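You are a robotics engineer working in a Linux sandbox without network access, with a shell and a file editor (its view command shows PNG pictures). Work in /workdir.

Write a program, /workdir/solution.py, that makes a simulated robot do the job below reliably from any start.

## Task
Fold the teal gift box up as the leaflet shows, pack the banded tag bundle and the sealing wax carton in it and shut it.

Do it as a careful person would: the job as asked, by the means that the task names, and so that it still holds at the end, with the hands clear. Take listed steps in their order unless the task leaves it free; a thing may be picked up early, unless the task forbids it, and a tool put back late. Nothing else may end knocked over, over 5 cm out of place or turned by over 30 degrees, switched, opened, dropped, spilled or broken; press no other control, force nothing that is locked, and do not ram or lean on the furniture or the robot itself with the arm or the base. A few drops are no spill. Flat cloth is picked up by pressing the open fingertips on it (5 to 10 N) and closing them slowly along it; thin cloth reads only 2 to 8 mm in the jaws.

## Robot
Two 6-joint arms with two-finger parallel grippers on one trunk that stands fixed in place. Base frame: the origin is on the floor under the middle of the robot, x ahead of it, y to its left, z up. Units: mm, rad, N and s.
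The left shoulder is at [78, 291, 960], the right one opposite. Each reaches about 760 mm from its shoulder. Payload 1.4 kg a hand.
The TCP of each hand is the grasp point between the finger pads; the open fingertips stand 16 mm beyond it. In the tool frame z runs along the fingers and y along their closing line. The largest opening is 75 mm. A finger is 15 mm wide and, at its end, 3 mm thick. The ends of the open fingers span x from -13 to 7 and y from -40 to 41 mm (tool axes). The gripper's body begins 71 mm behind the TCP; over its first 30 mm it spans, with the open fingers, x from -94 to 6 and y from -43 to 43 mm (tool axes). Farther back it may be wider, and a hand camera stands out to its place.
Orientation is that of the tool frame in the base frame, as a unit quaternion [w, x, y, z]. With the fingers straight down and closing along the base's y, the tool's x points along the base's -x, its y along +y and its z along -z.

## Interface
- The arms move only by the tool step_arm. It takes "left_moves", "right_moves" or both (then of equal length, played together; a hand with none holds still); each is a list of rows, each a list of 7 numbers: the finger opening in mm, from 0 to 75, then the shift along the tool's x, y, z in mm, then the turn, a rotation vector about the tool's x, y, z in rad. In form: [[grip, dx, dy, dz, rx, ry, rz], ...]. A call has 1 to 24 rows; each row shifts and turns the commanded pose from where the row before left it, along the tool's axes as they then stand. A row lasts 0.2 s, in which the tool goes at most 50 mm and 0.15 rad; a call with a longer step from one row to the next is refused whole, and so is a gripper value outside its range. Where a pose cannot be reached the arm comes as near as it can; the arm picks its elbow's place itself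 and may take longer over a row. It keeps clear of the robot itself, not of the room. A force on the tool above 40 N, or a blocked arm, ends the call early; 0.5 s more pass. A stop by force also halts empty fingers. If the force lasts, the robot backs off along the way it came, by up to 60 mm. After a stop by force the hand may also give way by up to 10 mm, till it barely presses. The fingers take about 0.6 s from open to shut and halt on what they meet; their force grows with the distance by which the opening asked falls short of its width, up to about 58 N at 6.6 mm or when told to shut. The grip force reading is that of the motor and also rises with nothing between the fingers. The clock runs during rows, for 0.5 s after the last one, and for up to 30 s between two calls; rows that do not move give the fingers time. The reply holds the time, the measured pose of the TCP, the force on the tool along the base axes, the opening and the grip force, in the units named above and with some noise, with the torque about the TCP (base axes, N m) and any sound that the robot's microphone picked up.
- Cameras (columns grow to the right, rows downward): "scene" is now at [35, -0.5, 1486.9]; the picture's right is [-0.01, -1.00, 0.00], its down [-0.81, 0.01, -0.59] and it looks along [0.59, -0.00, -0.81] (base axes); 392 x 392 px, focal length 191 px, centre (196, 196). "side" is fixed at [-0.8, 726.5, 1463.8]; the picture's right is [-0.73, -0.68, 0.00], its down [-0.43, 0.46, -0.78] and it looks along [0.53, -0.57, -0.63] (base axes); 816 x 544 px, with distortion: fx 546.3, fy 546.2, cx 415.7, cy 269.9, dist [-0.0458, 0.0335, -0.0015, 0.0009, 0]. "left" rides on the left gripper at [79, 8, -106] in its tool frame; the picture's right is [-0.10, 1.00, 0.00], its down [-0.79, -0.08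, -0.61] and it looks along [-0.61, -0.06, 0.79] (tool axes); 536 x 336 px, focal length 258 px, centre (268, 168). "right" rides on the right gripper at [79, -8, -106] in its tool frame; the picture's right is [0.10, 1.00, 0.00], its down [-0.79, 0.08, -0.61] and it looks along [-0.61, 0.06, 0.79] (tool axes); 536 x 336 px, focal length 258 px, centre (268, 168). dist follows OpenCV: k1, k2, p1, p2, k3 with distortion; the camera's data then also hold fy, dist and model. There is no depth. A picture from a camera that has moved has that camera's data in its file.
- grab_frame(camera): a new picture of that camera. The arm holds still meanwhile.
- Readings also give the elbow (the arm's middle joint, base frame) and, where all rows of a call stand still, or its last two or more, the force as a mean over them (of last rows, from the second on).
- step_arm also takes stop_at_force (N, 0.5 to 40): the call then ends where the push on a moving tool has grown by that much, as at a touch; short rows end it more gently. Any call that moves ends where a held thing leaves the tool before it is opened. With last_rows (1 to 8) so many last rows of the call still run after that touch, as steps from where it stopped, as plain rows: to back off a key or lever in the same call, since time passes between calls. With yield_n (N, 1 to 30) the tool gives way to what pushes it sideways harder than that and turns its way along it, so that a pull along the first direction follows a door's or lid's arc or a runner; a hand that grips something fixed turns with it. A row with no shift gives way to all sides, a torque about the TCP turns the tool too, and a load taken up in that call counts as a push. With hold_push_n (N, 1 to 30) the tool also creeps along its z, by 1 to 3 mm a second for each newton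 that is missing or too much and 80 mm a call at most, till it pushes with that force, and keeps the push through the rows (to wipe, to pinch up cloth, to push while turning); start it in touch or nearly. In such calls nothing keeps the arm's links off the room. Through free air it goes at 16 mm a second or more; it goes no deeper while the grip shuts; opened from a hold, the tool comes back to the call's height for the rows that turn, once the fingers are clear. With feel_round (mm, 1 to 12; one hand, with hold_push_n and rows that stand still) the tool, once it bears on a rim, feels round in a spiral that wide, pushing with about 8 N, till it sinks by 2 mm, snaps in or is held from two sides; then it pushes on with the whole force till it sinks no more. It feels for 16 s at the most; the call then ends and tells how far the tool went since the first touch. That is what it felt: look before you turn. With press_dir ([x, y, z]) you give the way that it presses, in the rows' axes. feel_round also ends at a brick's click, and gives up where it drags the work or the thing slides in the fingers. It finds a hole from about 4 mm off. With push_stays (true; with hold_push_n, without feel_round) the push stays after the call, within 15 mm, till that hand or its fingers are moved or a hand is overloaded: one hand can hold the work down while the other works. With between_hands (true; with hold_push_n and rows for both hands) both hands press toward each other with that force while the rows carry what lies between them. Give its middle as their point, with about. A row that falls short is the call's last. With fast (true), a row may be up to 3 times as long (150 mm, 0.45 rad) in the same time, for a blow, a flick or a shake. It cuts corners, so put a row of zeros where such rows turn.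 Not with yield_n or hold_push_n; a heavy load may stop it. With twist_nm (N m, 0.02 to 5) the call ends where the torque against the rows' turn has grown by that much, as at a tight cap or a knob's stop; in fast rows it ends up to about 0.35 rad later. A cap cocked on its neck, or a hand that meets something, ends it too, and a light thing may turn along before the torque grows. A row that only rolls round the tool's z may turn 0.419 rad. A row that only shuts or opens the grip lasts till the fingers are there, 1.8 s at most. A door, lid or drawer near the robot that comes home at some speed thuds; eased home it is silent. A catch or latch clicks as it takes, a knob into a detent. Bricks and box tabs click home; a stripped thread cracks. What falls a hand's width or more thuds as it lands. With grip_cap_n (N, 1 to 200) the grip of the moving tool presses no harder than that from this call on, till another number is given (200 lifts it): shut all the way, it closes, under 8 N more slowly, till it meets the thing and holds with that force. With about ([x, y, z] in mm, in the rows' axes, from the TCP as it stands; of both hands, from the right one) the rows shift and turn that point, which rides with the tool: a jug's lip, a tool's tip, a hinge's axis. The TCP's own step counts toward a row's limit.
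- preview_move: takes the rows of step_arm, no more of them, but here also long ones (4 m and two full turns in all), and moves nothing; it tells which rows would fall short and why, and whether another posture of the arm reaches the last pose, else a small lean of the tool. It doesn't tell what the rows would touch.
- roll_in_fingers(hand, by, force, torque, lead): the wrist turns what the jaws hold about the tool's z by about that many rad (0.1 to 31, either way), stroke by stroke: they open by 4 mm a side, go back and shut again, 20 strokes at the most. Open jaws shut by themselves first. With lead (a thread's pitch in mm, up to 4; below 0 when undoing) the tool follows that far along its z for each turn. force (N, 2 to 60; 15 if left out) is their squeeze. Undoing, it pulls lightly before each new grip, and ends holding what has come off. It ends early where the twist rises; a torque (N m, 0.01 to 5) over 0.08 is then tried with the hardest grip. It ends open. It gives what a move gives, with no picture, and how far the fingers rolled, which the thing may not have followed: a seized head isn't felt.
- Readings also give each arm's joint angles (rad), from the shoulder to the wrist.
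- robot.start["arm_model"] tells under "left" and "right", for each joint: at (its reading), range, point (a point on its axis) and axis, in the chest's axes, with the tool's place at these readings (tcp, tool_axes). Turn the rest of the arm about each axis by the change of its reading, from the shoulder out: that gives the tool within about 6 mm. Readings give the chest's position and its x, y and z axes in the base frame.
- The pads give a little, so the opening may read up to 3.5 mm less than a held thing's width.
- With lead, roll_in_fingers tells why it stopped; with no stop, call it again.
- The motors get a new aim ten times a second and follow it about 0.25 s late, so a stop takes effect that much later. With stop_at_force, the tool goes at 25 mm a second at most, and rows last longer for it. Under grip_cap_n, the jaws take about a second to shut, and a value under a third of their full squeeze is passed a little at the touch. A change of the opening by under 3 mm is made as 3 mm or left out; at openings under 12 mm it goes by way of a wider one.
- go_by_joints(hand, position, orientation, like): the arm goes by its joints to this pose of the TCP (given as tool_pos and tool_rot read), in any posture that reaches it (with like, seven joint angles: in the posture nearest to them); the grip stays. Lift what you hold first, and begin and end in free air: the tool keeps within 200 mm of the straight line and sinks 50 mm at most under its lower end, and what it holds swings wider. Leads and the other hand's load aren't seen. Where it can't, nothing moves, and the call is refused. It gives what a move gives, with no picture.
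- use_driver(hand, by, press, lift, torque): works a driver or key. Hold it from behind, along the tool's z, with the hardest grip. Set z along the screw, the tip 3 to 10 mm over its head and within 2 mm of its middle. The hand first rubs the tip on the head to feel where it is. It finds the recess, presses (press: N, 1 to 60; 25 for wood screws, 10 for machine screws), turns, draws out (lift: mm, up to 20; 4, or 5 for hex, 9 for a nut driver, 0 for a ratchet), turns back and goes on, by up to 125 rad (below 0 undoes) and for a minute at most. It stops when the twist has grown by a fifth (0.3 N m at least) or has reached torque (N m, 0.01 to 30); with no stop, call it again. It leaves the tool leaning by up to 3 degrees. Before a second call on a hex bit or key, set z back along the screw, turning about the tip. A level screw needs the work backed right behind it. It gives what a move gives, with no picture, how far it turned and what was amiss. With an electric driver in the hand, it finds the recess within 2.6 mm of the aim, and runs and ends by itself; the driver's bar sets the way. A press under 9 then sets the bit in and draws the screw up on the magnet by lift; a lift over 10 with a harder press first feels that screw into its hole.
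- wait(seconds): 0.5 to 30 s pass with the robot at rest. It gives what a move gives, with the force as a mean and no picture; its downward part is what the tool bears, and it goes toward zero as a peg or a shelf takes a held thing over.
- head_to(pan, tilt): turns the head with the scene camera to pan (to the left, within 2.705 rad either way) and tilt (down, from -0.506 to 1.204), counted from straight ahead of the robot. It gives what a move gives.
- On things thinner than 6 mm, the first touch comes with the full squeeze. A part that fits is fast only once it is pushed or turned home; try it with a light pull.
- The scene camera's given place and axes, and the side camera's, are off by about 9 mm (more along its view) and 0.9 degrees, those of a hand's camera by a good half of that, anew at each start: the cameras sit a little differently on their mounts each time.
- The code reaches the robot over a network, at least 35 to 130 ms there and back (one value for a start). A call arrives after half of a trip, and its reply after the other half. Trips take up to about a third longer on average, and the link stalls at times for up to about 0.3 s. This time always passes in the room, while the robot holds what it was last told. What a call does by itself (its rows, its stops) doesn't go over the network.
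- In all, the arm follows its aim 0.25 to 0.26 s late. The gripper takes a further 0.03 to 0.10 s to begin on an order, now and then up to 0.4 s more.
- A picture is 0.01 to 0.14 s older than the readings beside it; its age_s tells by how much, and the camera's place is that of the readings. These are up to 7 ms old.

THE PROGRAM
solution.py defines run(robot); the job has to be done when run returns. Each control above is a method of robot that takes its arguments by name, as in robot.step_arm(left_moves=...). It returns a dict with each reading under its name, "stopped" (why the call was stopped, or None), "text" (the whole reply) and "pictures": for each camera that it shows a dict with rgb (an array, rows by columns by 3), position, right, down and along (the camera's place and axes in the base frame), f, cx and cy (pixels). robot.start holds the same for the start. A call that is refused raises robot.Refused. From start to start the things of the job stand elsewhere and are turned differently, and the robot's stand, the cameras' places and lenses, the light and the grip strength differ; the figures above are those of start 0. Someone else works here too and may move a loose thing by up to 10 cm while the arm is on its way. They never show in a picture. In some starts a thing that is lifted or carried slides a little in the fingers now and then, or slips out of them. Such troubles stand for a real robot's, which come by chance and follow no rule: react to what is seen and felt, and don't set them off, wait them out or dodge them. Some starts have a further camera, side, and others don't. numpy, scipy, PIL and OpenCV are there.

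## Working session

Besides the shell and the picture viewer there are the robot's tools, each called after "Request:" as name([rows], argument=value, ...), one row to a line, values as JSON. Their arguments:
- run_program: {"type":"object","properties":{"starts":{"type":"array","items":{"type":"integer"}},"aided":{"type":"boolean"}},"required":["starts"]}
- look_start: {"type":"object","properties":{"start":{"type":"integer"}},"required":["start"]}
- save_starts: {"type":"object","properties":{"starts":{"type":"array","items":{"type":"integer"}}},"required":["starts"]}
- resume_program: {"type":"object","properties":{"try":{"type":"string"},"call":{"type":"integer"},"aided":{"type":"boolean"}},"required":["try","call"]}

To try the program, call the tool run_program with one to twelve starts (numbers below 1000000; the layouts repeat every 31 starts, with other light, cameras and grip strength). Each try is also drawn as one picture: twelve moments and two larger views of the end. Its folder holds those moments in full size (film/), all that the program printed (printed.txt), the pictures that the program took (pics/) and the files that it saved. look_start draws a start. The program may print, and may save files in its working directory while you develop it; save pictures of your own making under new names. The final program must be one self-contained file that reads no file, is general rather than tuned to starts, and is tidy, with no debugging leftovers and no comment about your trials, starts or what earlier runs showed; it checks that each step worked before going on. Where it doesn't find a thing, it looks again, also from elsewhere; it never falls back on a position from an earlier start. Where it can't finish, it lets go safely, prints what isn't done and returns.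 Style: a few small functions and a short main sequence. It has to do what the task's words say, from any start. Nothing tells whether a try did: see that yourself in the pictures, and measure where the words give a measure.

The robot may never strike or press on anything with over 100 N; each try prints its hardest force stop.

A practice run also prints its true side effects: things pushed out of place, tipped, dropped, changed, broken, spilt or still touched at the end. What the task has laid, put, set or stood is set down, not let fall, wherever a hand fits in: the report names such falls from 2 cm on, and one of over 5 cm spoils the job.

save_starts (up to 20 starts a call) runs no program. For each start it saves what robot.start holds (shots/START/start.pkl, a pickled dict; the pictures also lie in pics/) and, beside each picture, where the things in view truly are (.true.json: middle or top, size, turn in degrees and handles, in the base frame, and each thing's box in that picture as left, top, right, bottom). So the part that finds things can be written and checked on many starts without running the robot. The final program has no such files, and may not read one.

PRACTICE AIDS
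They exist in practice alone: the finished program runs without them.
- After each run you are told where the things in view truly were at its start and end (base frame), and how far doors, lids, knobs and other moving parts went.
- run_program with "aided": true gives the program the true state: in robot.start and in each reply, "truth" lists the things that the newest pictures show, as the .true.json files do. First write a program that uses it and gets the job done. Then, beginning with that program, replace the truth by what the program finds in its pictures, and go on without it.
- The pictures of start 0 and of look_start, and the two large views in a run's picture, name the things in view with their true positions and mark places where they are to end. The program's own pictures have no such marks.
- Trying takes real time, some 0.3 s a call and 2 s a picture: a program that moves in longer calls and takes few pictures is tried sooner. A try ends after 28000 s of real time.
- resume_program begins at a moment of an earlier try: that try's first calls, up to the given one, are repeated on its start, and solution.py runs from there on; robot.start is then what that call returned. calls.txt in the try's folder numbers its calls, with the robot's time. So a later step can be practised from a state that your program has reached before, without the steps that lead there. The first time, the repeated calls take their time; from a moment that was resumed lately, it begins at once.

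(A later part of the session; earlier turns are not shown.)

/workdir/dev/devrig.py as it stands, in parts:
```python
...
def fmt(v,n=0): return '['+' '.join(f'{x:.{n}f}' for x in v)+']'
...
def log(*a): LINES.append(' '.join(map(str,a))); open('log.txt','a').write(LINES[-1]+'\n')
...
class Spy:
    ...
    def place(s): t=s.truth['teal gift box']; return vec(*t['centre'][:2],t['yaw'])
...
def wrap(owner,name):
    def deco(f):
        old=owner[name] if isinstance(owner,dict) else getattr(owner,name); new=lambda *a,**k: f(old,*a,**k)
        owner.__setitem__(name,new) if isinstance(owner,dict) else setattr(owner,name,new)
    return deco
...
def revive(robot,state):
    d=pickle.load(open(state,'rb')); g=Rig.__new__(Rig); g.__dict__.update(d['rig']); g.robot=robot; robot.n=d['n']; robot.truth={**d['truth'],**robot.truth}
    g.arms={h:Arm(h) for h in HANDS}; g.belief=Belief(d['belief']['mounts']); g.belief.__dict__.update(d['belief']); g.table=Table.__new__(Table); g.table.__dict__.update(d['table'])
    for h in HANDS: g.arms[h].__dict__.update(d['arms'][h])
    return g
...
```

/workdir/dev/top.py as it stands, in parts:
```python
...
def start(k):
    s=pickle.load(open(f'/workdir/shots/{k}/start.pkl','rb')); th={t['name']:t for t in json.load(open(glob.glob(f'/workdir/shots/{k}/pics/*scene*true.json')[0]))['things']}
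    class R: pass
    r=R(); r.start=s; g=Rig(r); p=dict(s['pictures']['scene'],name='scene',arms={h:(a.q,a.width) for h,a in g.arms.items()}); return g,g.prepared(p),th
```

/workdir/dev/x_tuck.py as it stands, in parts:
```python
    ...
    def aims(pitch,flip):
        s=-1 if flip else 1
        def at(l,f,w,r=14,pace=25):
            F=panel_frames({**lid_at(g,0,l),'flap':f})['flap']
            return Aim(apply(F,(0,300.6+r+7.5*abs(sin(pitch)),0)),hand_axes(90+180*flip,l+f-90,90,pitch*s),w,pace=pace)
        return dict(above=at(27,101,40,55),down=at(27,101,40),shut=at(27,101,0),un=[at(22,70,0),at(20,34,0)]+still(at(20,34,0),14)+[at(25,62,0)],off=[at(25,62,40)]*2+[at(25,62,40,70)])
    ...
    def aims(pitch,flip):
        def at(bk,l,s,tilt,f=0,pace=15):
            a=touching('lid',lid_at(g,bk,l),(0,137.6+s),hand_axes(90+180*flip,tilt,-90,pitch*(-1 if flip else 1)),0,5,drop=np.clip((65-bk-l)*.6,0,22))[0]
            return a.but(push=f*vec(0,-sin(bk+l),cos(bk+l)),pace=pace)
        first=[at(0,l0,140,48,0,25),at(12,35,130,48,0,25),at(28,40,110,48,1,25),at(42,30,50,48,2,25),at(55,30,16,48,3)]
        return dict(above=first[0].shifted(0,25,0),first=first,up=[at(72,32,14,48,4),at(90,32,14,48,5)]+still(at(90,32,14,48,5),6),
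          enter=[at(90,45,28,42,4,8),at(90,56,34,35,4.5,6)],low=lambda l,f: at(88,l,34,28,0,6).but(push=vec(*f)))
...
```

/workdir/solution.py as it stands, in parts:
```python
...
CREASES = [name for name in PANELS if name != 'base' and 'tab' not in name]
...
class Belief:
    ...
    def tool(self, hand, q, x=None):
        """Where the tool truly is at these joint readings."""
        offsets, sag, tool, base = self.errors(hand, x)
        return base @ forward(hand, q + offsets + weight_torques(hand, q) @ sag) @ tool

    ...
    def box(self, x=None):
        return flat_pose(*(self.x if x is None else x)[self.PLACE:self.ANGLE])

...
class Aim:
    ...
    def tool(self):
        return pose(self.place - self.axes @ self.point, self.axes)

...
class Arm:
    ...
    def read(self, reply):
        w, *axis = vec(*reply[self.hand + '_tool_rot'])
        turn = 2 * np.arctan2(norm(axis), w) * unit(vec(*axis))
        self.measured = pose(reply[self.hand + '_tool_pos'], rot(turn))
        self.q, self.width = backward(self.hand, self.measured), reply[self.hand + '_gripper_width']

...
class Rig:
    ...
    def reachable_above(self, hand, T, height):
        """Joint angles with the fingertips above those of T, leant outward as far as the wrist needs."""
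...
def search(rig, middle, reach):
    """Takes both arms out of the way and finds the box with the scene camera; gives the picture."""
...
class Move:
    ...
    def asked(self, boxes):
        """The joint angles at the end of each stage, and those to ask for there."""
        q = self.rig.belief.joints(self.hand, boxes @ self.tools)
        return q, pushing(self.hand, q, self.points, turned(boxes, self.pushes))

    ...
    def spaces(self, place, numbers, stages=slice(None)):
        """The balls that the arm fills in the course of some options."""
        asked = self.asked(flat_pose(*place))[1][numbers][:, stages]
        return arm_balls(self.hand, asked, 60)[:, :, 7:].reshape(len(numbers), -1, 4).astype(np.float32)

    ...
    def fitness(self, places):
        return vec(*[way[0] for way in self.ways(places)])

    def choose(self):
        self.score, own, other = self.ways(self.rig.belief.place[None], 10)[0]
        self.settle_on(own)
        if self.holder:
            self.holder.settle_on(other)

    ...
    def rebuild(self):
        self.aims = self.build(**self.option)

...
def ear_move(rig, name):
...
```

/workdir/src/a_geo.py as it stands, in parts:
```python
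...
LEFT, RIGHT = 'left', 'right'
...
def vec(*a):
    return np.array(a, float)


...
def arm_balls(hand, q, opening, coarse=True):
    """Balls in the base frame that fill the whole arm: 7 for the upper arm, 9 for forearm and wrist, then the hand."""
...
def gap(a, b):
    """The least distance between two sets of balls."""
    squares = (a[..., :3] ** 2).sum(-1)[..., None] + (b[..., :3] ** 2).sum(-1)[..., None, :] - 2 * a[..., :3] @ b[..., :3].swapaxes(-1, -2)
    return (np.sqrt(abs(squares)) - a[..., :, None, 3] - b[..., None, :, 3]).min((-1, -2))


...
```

View /workdir/v/ends.png

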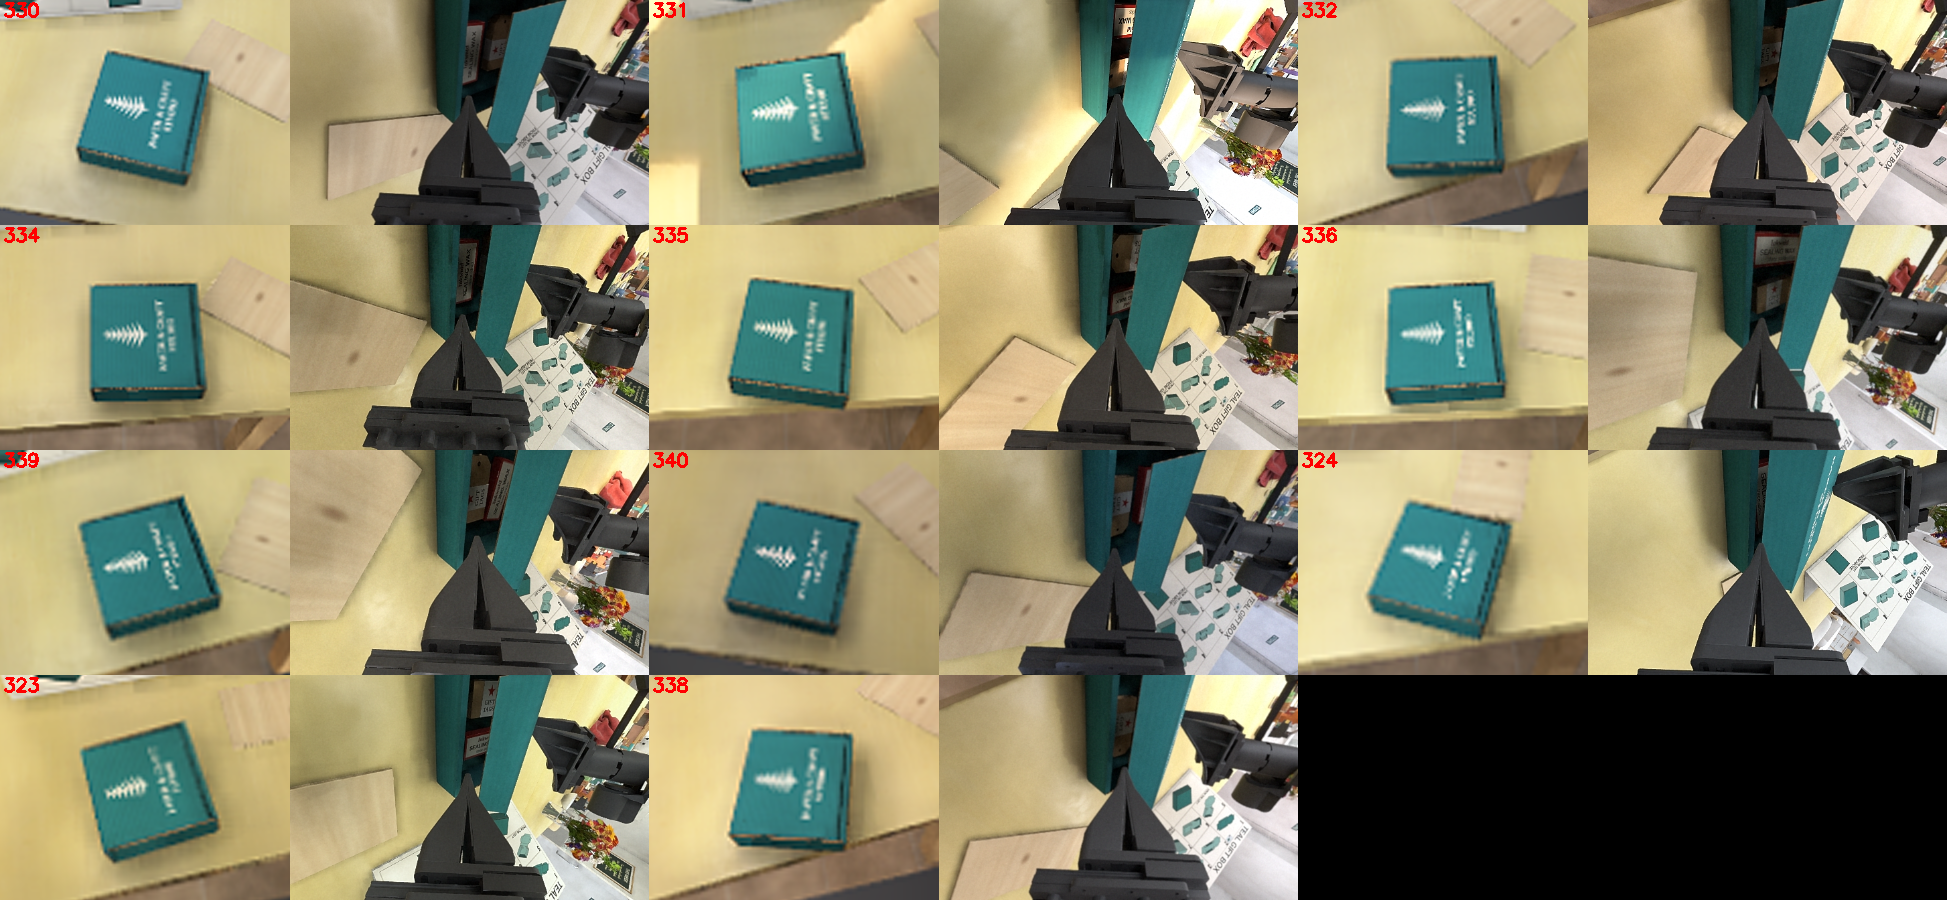

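View /workdir/v/f328.png

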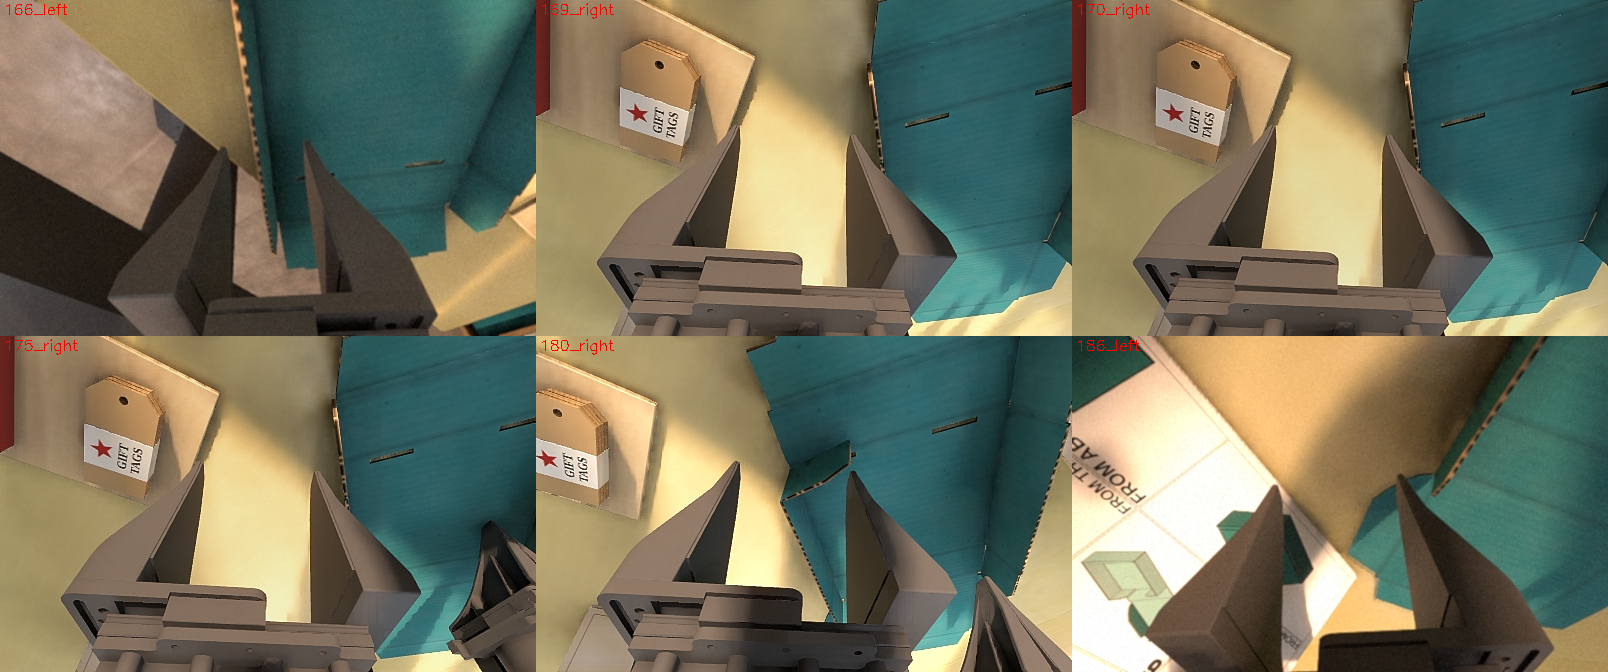

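```bash
cd /workdir; stat -c '%y %n' runs/069_start*/printed.txt | cut -c12-19,36- | sort | tr '\n' ' '; cp old/solution_069.py solution.py; cat >> solution.py <<'EOF'


whole_run = run


def run(robot):
    if robot.start['time'] < 1:
        return whole_run(robot)
    print(robot.start['text'])
EOF
grep -n "\.come()\|\.travel(\|\.begin(" src/*.py | cut -c1-140
```

```text
01:41:19 runs/069_start328/printed.txt 02:17:20 runs/069_start323/printed.txt 02:18:34 runs/069_start331/printed.txt 02:18:39 runs/069_start330/printed.txt 02:23:38 runs/069_start338/printed.txt 02:24:08 runs/069_start340/printed.txt 02:25:02 runs/069_start332/printed.txt 02:29:12 runs/069_start324/printed.txt 02:31:37 runs/069_start339/printed.txt 02:32:01 runs/069_start334/printed.txt 02:34:26 runs/069_start335/printed.txt 02:35:06 runs/069_start336/printed.txt src/d_move.py:261:                self.travel(h, aim, 190, pose())
src/f_plan.py:98:            rig.travel(self.hand, above)
src/f_plan.py:126:            if self.come() or holder:
src/f_plan.py:131:                holder.come()
src/f_plan.py:274:    mover.begin(choose=False)
src/g_fold.py:138:        move.begin()
src/g_fold.py:151:            view_move(rig, move.hand, *origin, 115, 0).begin()
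src/g_fold.py:214:            move.begin()
src/h_front.py:95:    move.begin()
src/h_front.py:120:    move.begin()
src/h_front.py:131:    move.begin()
src/h_front.py:139:    move.begin()
src/i_pack.py:149:    move.come()
src/i_pack.py:189:    pick.come()
src/i_pack.py:204:    rig.travel(RIGHT, put.aims['above'][0], 78, gently=True)
src/i_pack.py:226:        rig.travel(RIGHT, pick.aims['lift'][-1], gently=True)
src/j_shut.py:37:        move.begin()
src/j_shut.py:113:    sweep.begin()
src/j_shut.py:127:    tuck.come()
src/k_main.py:14:            view_move(rig, hand, *view).begin()
```

Request:
resume_program(try="069_start328", call=156)

```text
start 328: the program ran to its end; ended at 346 s after 0 calls; force stops 0; side effects: none; picture: runs/070_start328/film.png
truly, at the start (base frame, mm): teal gift box middle [441.0, 126.0, 751.0], turned -10.0 degrees; banded tag bundle middle [511.0, -158.0, 764.0], turned -163.0 degrees; teal gift box inside top [442.0, 128.0, 753.0], turned -10.0 degrees; sealing wax carton middle [536.0, -255.0, 764.0], turned -170.0 degrees; teal gift box left lid wing middle [373.0, 365.0, 751.0], turned to 0.0 degrees (shut 90.0, open 0.0); teal gift box left back ear middle [344.0, 257.0, 751.0], turned to 0.0 degrees (shut 90.0, open 0.0); teal gift box lid flap middle [499.0, 443.0, 751.0], turned to 0.0 degrees (shut 90.0, open 0.0); teal gift box lid middle [480.0, 342.0, 751.0], turned to 0.0 degrees (shut 90.0, open 0.0); teal gift box back wall middle [461.0, 237.0, 751.0], turned to -0.0 degrees (shut 90.0, open 0.0); teal gift box left side middle [323.0, 147.0, 751.0], turned to 0.0 degrees (shut 90.0, open 0.0); teal gift box right lid wing middle [588.0, 326.0, 751.0], turned to 0.0 degrees (shut 90.0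, open 0.0); small order board middle [524.0, -207.0, 753.0], turned -166.0 degrees
truly, at the end (base frame, mm): teal gift box middle [380.0, 117.0, 752.0], turned -32.0 degrees; banded tag bundle middle [511.0, -158.0, 764.0], turned -163.0 degrees; teal gift box inside top [381.0, 118.0, 753.0], turned -32.0 degrees; sealing wax carton middle [536.0, -255.0, 764.0], turned -170.0 degrees; teal gift box right back ear middle [522.0, 158.0, 777.0], turned to 0.4 degrees (shut 90.0, open 0.0); teal gift box right front ear middle [390.0, 2.0, 781.0], turned to 74.5 degrees (shut 90.0, open 0.0); teal gift box front wall middle [319.0, 22.0, 752.0], turned to 0.0 degrees (shut 90.0, open 0.0); teal gift box left side middle [297.0, 169.0, 777.0], turned to 81.8 degrees (shut 90.0, open 0.0); teal gift box left front ear middle [237.0, 74.0, 777.0], turned to 0.8 degrees (shut 90.0, open 0.0); teal gift box wall top middle [304.0, -3.0, 752.0], turned to 1.1 degrees (shut 90.0, open 0.0); teal gift box inner wall middle [291.0, -23.0, 766.0], turned to 34.5 degrees (shut 90.0, open 0.0); teal gift box right side middle [462.0, 64.0, 777.0], turned to 81.4 degrees (shut 90.0, open 0.0); teal gift box right lid wing middle [591.0, 246.0, 752.0], turned to 0.1 degrees (shut 90.0, open 0.0); teal gift box back wall middle [440.0, 211.0, 752.0], turned to 0.0 degrees (shut 90.0, open 0.0); leaflet middle [791.0, 144.0, 883.0], turned -74.0 degrees; teal gift box left back ear middle [358.0, 263.0, 777.0], turned to 0.8 degrees (shut 90.0, open 0.0)
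truly, parts that move: teal gift box left lid wing turns from 90 (shut) to 0 (open) degrees: 0 at the start, 0 to 0.2 on the way, 0.2 at the end; teal gift box left back ear turns from 90 (shut) to 0 (open) degrees: 0 at the start, -12.7 to 0.9 on the way, 0.8 at the end; teal gift box lid flap turns from 90 (shut) to 0 (open) degrees: 0 at the start, 0 to 0 on the way, 0 at the end; teal gift box lid turns from 90 (shut) to 0 (open) degrees: 0 at the start, -0.1 to 0.2 on the way, -0 at the end; teal gift box back wall turns from 90 (shut) to 0 (open) degrees: -0 at the start, -0.6 to 0.2 on the way, 0 at the end; teal gift box left side turns from 90 (shut) to 0 (open) degrees: 0 at the start, 0 to 140.7 on the way, 81.8 at the end; teal gift box right lid wing turns from 90 (shut) to 0 (open) degrees: 0 at the start, 0 to 0.1 on the way, 0.1 at the end; teal gift box wall top turns from 90 (shut) to 0 (open) degrees: -0 at the start, -0 to 1.5 on the way, 1.1 at the end
time: 345.6
left_tool_pos: [586.2, 137.7, 851.5]
left_tool_rot: [0.066, -0.637, 0.765, -0.068]
left_wrist_force: [-6.5, 1.0, -0.8]
left_wrist_torque: [0.0, 0.01, -0.02]
left_gripper_width: 61.9
left_gripper_force: 0.1
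left_joint angles: [0.225, 1.058, 0.0, 0.759, 1.136, 1.592, 1.613]
left_elbow: [304.0, 243.9, 1089.9]
right_tool_pos: [334.1, 88.5, 859.4]
right_tool_rot: [0.178, -0.681, 0.707, -0.065]
right_wrist_force: [-2.1, -3.5, -0.5]
right_wrist_torque: [0.03, 0.06, -0.02]
right_gripper_width: 0.0
right_gripper_force: 42.3
right_joint angles: [1.079, 0.728, 0.0, 1.346, 0.763, 1.801, -0.49]
right_elbow: [151.9, -128.0, 1157.1]
right hand out of reach, approached as far as the arm can: row 1 (row 1: the arm would meet the other arm; short by 31.0 mm and 0.087 rad)
right joints allow a turn about the tool's z of: [2.618, -1.571]
chest position: [-0.1, -0.1, 960.1]
chest axes: [[1.0, 0.0, 0.0], [0.0, 1.0, 0.0], [0.0, 0.0, 1.0]]
head pan, tilt: [-0.209, 1.201]
```

```bash
cd /workdir; cp old/solution_069.py solution.py; cat src/h_front.py | sed -n 95,193p; sed -n 95,167p src/j_shut.py
```

```text
    move.begin()
    move.do('above', 'down', grip_cap_n=200)
    move.do('grip', grip_cap_n=25)
    move.do('swing', brace=.7)
    move.let_go()
    move.holder.let_go()
    rig.belief.expect('front', 22, 8)
    expect_bent(rig, 'top', bent(rig, 'top') - 4, 8)
    sight(rig, RIGHT, 5, 2.5)


def see_front_open(rig, move, sides):
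    """Takes both hands off a front wall that springs back."""
    move.do('out', grip_cap_n=200) or move.do('out')
    move.holder.let_go()
    expect_all(rig, {'near front ear': 80, 'far front ear': 80, **sides}, 5)
    rig.belief.expect('front', 47, 8)
    expect_bent(rig, 'top', 88, 9)
    sight(rig, RIGHT, 6, 3)


def raise_front(rig):
    """Stands the front wall up, so that its crease keeps it half up."""
    move = raise_move(rig)
    make_room(rig, [move], lambda: roll_moves(rig), .02)
    move.begin()
    if move.do('above', 'near', 'swing', brace=.7, grip_cap_n=200):
        lag = np.clip(-rig.off_aim(RIGHT, move.aims['swing'][-1]), (0, -5, -8), (0, 12, 4))
        move.aims['stay'] = [aim.shifted(*lag) for aim in move.aims['stay']]
        move.do('stay', brace=.7)
    see_front_open(rig, move, {'near': 75, 'far': 75})


def set_upright(rig):
    """The near side stays nearer to upright after a pinch, as its crease has some friction."""
    move = upright_move(rig, -1)
    move.begin()
    move.take_hold() and move.let_go()
    rig.belief.expect('near', 81, 3)


def roll_over(rig, move):
    """Turns the inner wall down, steering the soft arm by where its lower fingertip has got to; tells whether the jaws have shut on both walls."""
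    arm, trim, last = rig.arms[RIGHT], np.zeros(3), len(ROLL) - 1
    move.begin()
    move.do('above', 'near', grip_cap_n=32)
    planned = dict(move.aims)
    for leg in (*range(last), last, last, last):
        end = planned[leg][-1]
        move.aims[leg] = [aim.shifted(*trim) for aim in planned[leg]]
        move.do(leg, brace=.7, grip_cap_n=32 if leg < last else 200)
        off = rig.off_aim(RIGHT, end.but(point=(0, -arm.width / 2, TIP))) * (0, 1, 1)
        trim -= .62 * np.clip(off, -15, 15) * (leg < last)
        if end.place[2] + off[2] > 47 or leg == 4 and arm.width > 31 or leg == last and not 11.5 < arm.width < 22:
            break
    if 6 < arm.width < 14:
        return True
    move.aims['out'].insert(0, move.aims[leg][-1].eased().but(grip=min(arm.width + 20, 75)))
    see_front_open(rig, move, {'far': 82, 'near': 77})
    return False


def click_home(rig, move):
    """Presses on the top of the rolled wall till its tabs click into the base; tells whether they did."""
    u, v, _ = apply(inv(rig.belief.box()) @ rig.tool(RIGHT), (0, rig.arms[RIGHT].width / 2, TIP))
    move.aims.update(click_aims(u, v, *CLICKS[0]))
    if move.do('lean', grip_cap_n=8) and move.do('open', grip_cap_n=200):
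        for swing, force in CLICKS:
            if rig.heard.count('click') < 2 and move.lag('open') < 35:
                move.aims.update(click_aims(u, v, swing, force))
                move.do('press', 'up') or move.do('up', brace=.01)
    move.let_go()
    move.holder.let_go()
    if 'click' in rig.heard:
        return True
    expect_all(rig, dict.fromkeys(('near', 'far', 'near front ear', 'far front ear'), 81), 4)
    rig.belief.expect('front', 47, 8)
    expect_bent(rig, 'top', 100, 15)
    search(rig, rig.belief.place.copy(), (70, 70, 18))
    return False


def lock_front(rig):
    rig.heard = ''
    for attempt in range(12):
        if rig.belief.angles()['front'] < 17 - attempt:
            hoist_front(rig)
        elif rig.belief.angles()['front'] < 37:
            raise_front(rig)
        else:
            make_room(rig, roll_moves(rig), enough=.04 - .01 * attempt)
            set_upright(rig)
            move = roll_move(rig)
            if roll_over(rig, move) and click_home(rig, move):
                expect_all(rig, LOCKED, 1)
                rig.belief.fixed = tuple(LOCKED)
                rig.belief.loosen(('near back ear', 'far back ear'), 9)
                return sight(rig, RIGHT, 6, 3)
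    raise Trouble('the inner wall does not lock')
            return at(v - 4.4 + below * sin(tilt - 10), max(z - below, floor), tilt, 0, push=unit(vec(86.6 - v, 52.4 - z)) * force, pace=8)
        first, home = on_edge(high, rest, 0, 8), at(-55, 55, 30, 0, push=(0, -9), pace=8)
        bend = [on_edge(high, rest + t * (90 + high - rest), 1.2 + 4.8 * t, 8 + 16 * t) for t in (.25, .5, .75, 1)]
        *down, low = [on_edge(rise, 90 + rise, 6, floor=36) for rise in np.linspace(high, 14, 4)[1:]]
        return dict(above=[on_edge(high, rest, 0, 42).eased(0, -37, 23 + below)], bend=[first.eased(0, -16, 0), first, *bend, *still(bend[-1], 3)],
                    down=down + still(low, 2),
                    over=[*still(low, 6), low.but(push=low.push / 2).shifted(0, 0, 6), low.eased(0, -6, 17).but(pace=8), low.eased(0, -16, 52)],
                    home=[home.eased(0, 0, 40), *landing(home), *still(home, 8)], free=[home.eased(), home.eased(0, -60, 75)])
    folds = {stage: {'back': 89, 'lid': lid} for stage, lid in (('above', 66), ('bend', 66), ('down', 80), ('over', 85), ('home', 90), ('free', 90))}
    return Move(rig, RIGHT, build, ('lid', 'flap', *FRONT), folds, flip=FLIPS, pitch=(range(-40, 41, 10), .002))


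def lid_moves(rig):
    return [sweep_move(rig), tuck_move(rig, start=27)]


def lower_lid(rig, sweep):
    """Swings the lid over till it stands a little open under the left finger; tells whether it got there."""
    sweep.begin()
    done = all(sweep.do(*stages, brace=.7, grip_cap_n=200) and sweep.lag(stages[-1]) < 18 for stages in (('above', 'near', 'swing'), ('fold', 'hold')))
    if not done:
        sweep.let_go()
    sweep.holder.let_go()
    rig.belief.expect('back', *(89, 3) if done else (45, 15))
    rig.belief.expect('lid', *(66, 9) if done else (20, 20))
    return done


def tuck_in(rig, sweep, below):
    """Has the left hand hold the lid at the right slope, then tucks the flap in; tells whether the finger kept it."""
    tuck = tuck_move(rig, below)
    tuck.choose()
    tuck.come()
    for _ in range(4):
        tuck.rebuild()
        tuck.do('above')
        rig.belief.unsettle(4, 2)
        if not (rig.look(RIGHT) or rig.look('scene')) or 22 < slope(rig) < 35:
            break
        change = np.clip(slope(rig) - 28, -8, 8)
        for stage in ('hold', 'down'):
            sweep.aims[stage] = [aim.shifted(0, 0, -change) for aim in sweep.aims[stage]]
        sweep.do('hold', 'hold', 'hold')
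        rig.belief.expect('lid', rig.belief.angles()['lid'] + change / 2, 6)
    tuck.rebuild()
    tuck.holder = sweep
    kept = all(tuck.do(*stages, brace=.6, meanwhile=meanwhile) and tuck.lag(stages[-1]) < 28
               for stages, meanwhile in ((('above', 'bend'), 'hold'), (('down',), 'down')))
    if kept:
        tuck.do('over', 'home', brace=.6, meanwhile='home')
        tuck.let_go()
    else:
        rig.go({RIGHT: [tuck.aims['bend'][-1].eased(0, -10, 70)]})
    sweep.let_go()
    return kept


def shut(rig):
    for below in (11, 15, 8, 18, 11):
        lift_lid(rig)
        make_room(rig, lid_moves(rig), enough=.02)
        sweep = sweep_move(rig)
        if lower_lid(rig, sweep):
            kept = tuck_in(rig, sweep, below)
            rig.take(rig.robot.wait(seconds=2))
            expect_all(rig, {'near wing': 92, 'far wing': 92, 'flap': 90 if kept else 62}, 4 if kept else 8)
            expect_all(rig, {'back': 85, 'lid': 82} if kept else {'back': 51, 'lid': 43}, 11)
        search(rig, rig.belief.place.copy(), (42, 42, 12))
        if slope(rig) < 8:
            return
        rig.belief.expect('flap', 58, 12)
        rig.look('scene')
    raise Trouble('the lid does not stay shut')
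```

```bash
cd /workdir; cmp solution.py runs/069_start338/solution.py && echo "solution.py is the tested file"; cat > /tmp/g8.py <<'EOF'
import os,sys,glob; os.environ['OMP_NUM_THREADS']='1'; os.chdir('/tmp')
exec(''.join(open(f).read() for f in sorted(glob.glob('/workdir/src/[a-y]_*.py')))+open('/workdir/dev/devrig.py').read().split("@wrap(Fit,'solve')")[0])
ql=vec(0.225,1.058,0.759,1.136,1.592,1.613); qr=vec(1.079,0.728,1.346,0.763,1.801,-0.49)
A,B=arm_balls(LEFT,ql,62),arm_balls(RIGHT,qr,0); D=norm(A[:,None,:3]-B[None,:,:3],axis=-1)-A[:,None,3]-B[None,:,3]; i,k=np.unravel_index(D.argmin(),D.shape)
print('gap at the stop',gap(A,B),i,k,A[i].round(),B[k].round(),len(A))
class R: truth={}
import re
d='/workdir/runs/068_start10'; t=open(d+'/log.txt').read(); n=re.search(r'(\d+) \d+s MARK \w+[^\n]*\n(?:[^=][^\n]*\n)*== fold_ears',t).group(1)
g=revive(R(),f'{d}/state{n}.pkl'); g.belief.place[:]=(380,117,-32); g.arms[LEFT].q=ql
m=ear_move(g,'far back ear'); m.choose(); print(m.option,m.holder.option,m.score,gap(m.space,m.holder.spaces(g.belief.place,[m.holder.number],[0,-2])[0]))
print(fmt(m.asked(g.belief.box())[1][m.number][0],2),fmt(m.holder.asked(g.belief.box())[1][m.holder.number][0],2))
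h=m.holder; h.rebuild(); goal=g.reachable_above(RIGHT,g.belief.box()@h.aims['above'][0].tool(),80); print(fmt(goal,2),gap(A,arm_balls(RIGHT,goal,0)))
print([round(ear_move(g,n).fitness(g.belief.place[None])[0],2) for n in CREASES if n.endswith(' ear')])
EOF
python3 /tmp/g8.py; grep -n "def arm_balls" -A22 src/a_geo.py; grep -h "meet the other" runs/06[58]_start*/log.txt | wc -l; grep -h "hand out of" runs/06[58]_start*/log.txt | cut -c1-110 | sed 's/[0-9.]\+/N/g' | sort | uniq -c | sort -rn | head -5
```

```text
solution.py is the tested file
gap at the stop 45.518645309254765 6 15 [ 304.  244. 1090.   37.] [ 296.  140. 1033.   36.] 58
{'flip': 0, 'yaw': 22, 'lean': 12, 'pitch': 0} {'spot': 1, 'roll': 40, 'lean': 35, 'toward': 0} 0.07904234919553935 77.76281
[0.22 0.97 0.92 0.99 1.58 1.59] [1.04 0.52 1.84 0.18 1.65 -0.53]
[1.04 0.51 1.84 0.20 1.65 -0.53] 104.26264021514743
[np.float64(0.11), np.float64(0.08), np.float64(-0.66), np.float64(0.12)]
180:def arm_balls(hand, q, opening, coarse=True):
181-    """Balls in the base frame that fill the whole arm: 7 for the upper arm, 9 for forearm and wrist, then the hand."""
182-    places, lines, T = chain(hand, q)
183-    _, shoulder, elbow, wrist, yaw, _ = np.moveaxis(places, -2, 0)
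184-    along, across = (wrist - elbow) / np.hypot(60, 245), lines[..., 2, :]
185-    bent = elbow + 36 * along + 50 * np.cross(along, across)
186-    links = [a + (b - a) * t for a, b in ((shoulder, elbow), (bent, wrist)) for t in np.linspace(0, 1, 7)]
187-    links = np.stack([*links, wrist, yaw + 40 * np.cross(yaw - wrist, across) / 73.9], -2)
188-    return np.concatenate([with_radii(links, [37] * 14 + [42, 36]), moved(T, hand_balls(round(opening), coarse))], -2)
189-
190-
191-def gap(a, b):
192-    """The least distance between two sets of balls."""
193-    squares = (a[..., :3] ** 2).sum(-1)[..., None] + (b[..., :3] ** 2).sum(-1)[..., None, :] - 2 * a[..., :3] @ b[..., :3].swapaxes(-1, -2)
194-    return (np.sqrt(abs(squares)) - a[..., :, None, 3] - b[..., None, :, 3]).min((-1, -2))
195-
196-
197-def body_room(hand, balls):
198-    """By how much an arm keeps more than the needed distance from the robot's platform and from itself."""
199-    x, y, z, r = np.moveaxis(balls[..., 14:, :], -1, 0)
200-    platform = norm(np.maximum([x - 156, abs(y) - 412, abs(z - 826) - 34], 0), axis=0) - r
201-    foot, hand_part = np.array([(*SHOULDER[hand][:2], z, 45) for z in (880, 920, 960)]), balls[..., 16:, :]
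202-    return np.minimum(platform.min(-1) - 22, np.minimum(gap(hand_part, balls[..., :7, :]), gap(hand_part, foot)) - 20)
4
      4    !N right hand out of reac: row N (row N: the arm would meet the other arm; short by N mm and N rad)
      3    !N right hand out of reac: row N (row N: joint N at its end (N is at the shoulder); short by N mm and 
      1    !N left hand out of reach: row N (row N: joint N at its end (N is at the shoulder); short by N mm and 
```

```bash
cd /workdir; for d in runs/069_start*; do cmp -s solution.py $d/solution.py || echo "differs from $d"; done; python3 -c "import solution; print('imports, run defined:', callable(solution.run))"; grep -nE "whole_run|pickle|truth|imwrite|[^_]open\(|'side'\]" solution.py; grep -niE "(#|\"\"\").*\b(trial|start [0-9]|earlier run|debug|todo|practice)\b" solution.py; grep -n "print(" solution.py | cut -c1-120; wc -l solution.py
```

```text
imports, run defined: True
1306:        belief.expect(SIDES[mover.option['side']], 80, 3)
2221:            print(f'Stopped: {trouble}. Not done:', '; '.join(name for name, _ in STEPS[done:]) + '.')
2224:        print('The box is folded, packed and shut.')
2226 solution.py
```

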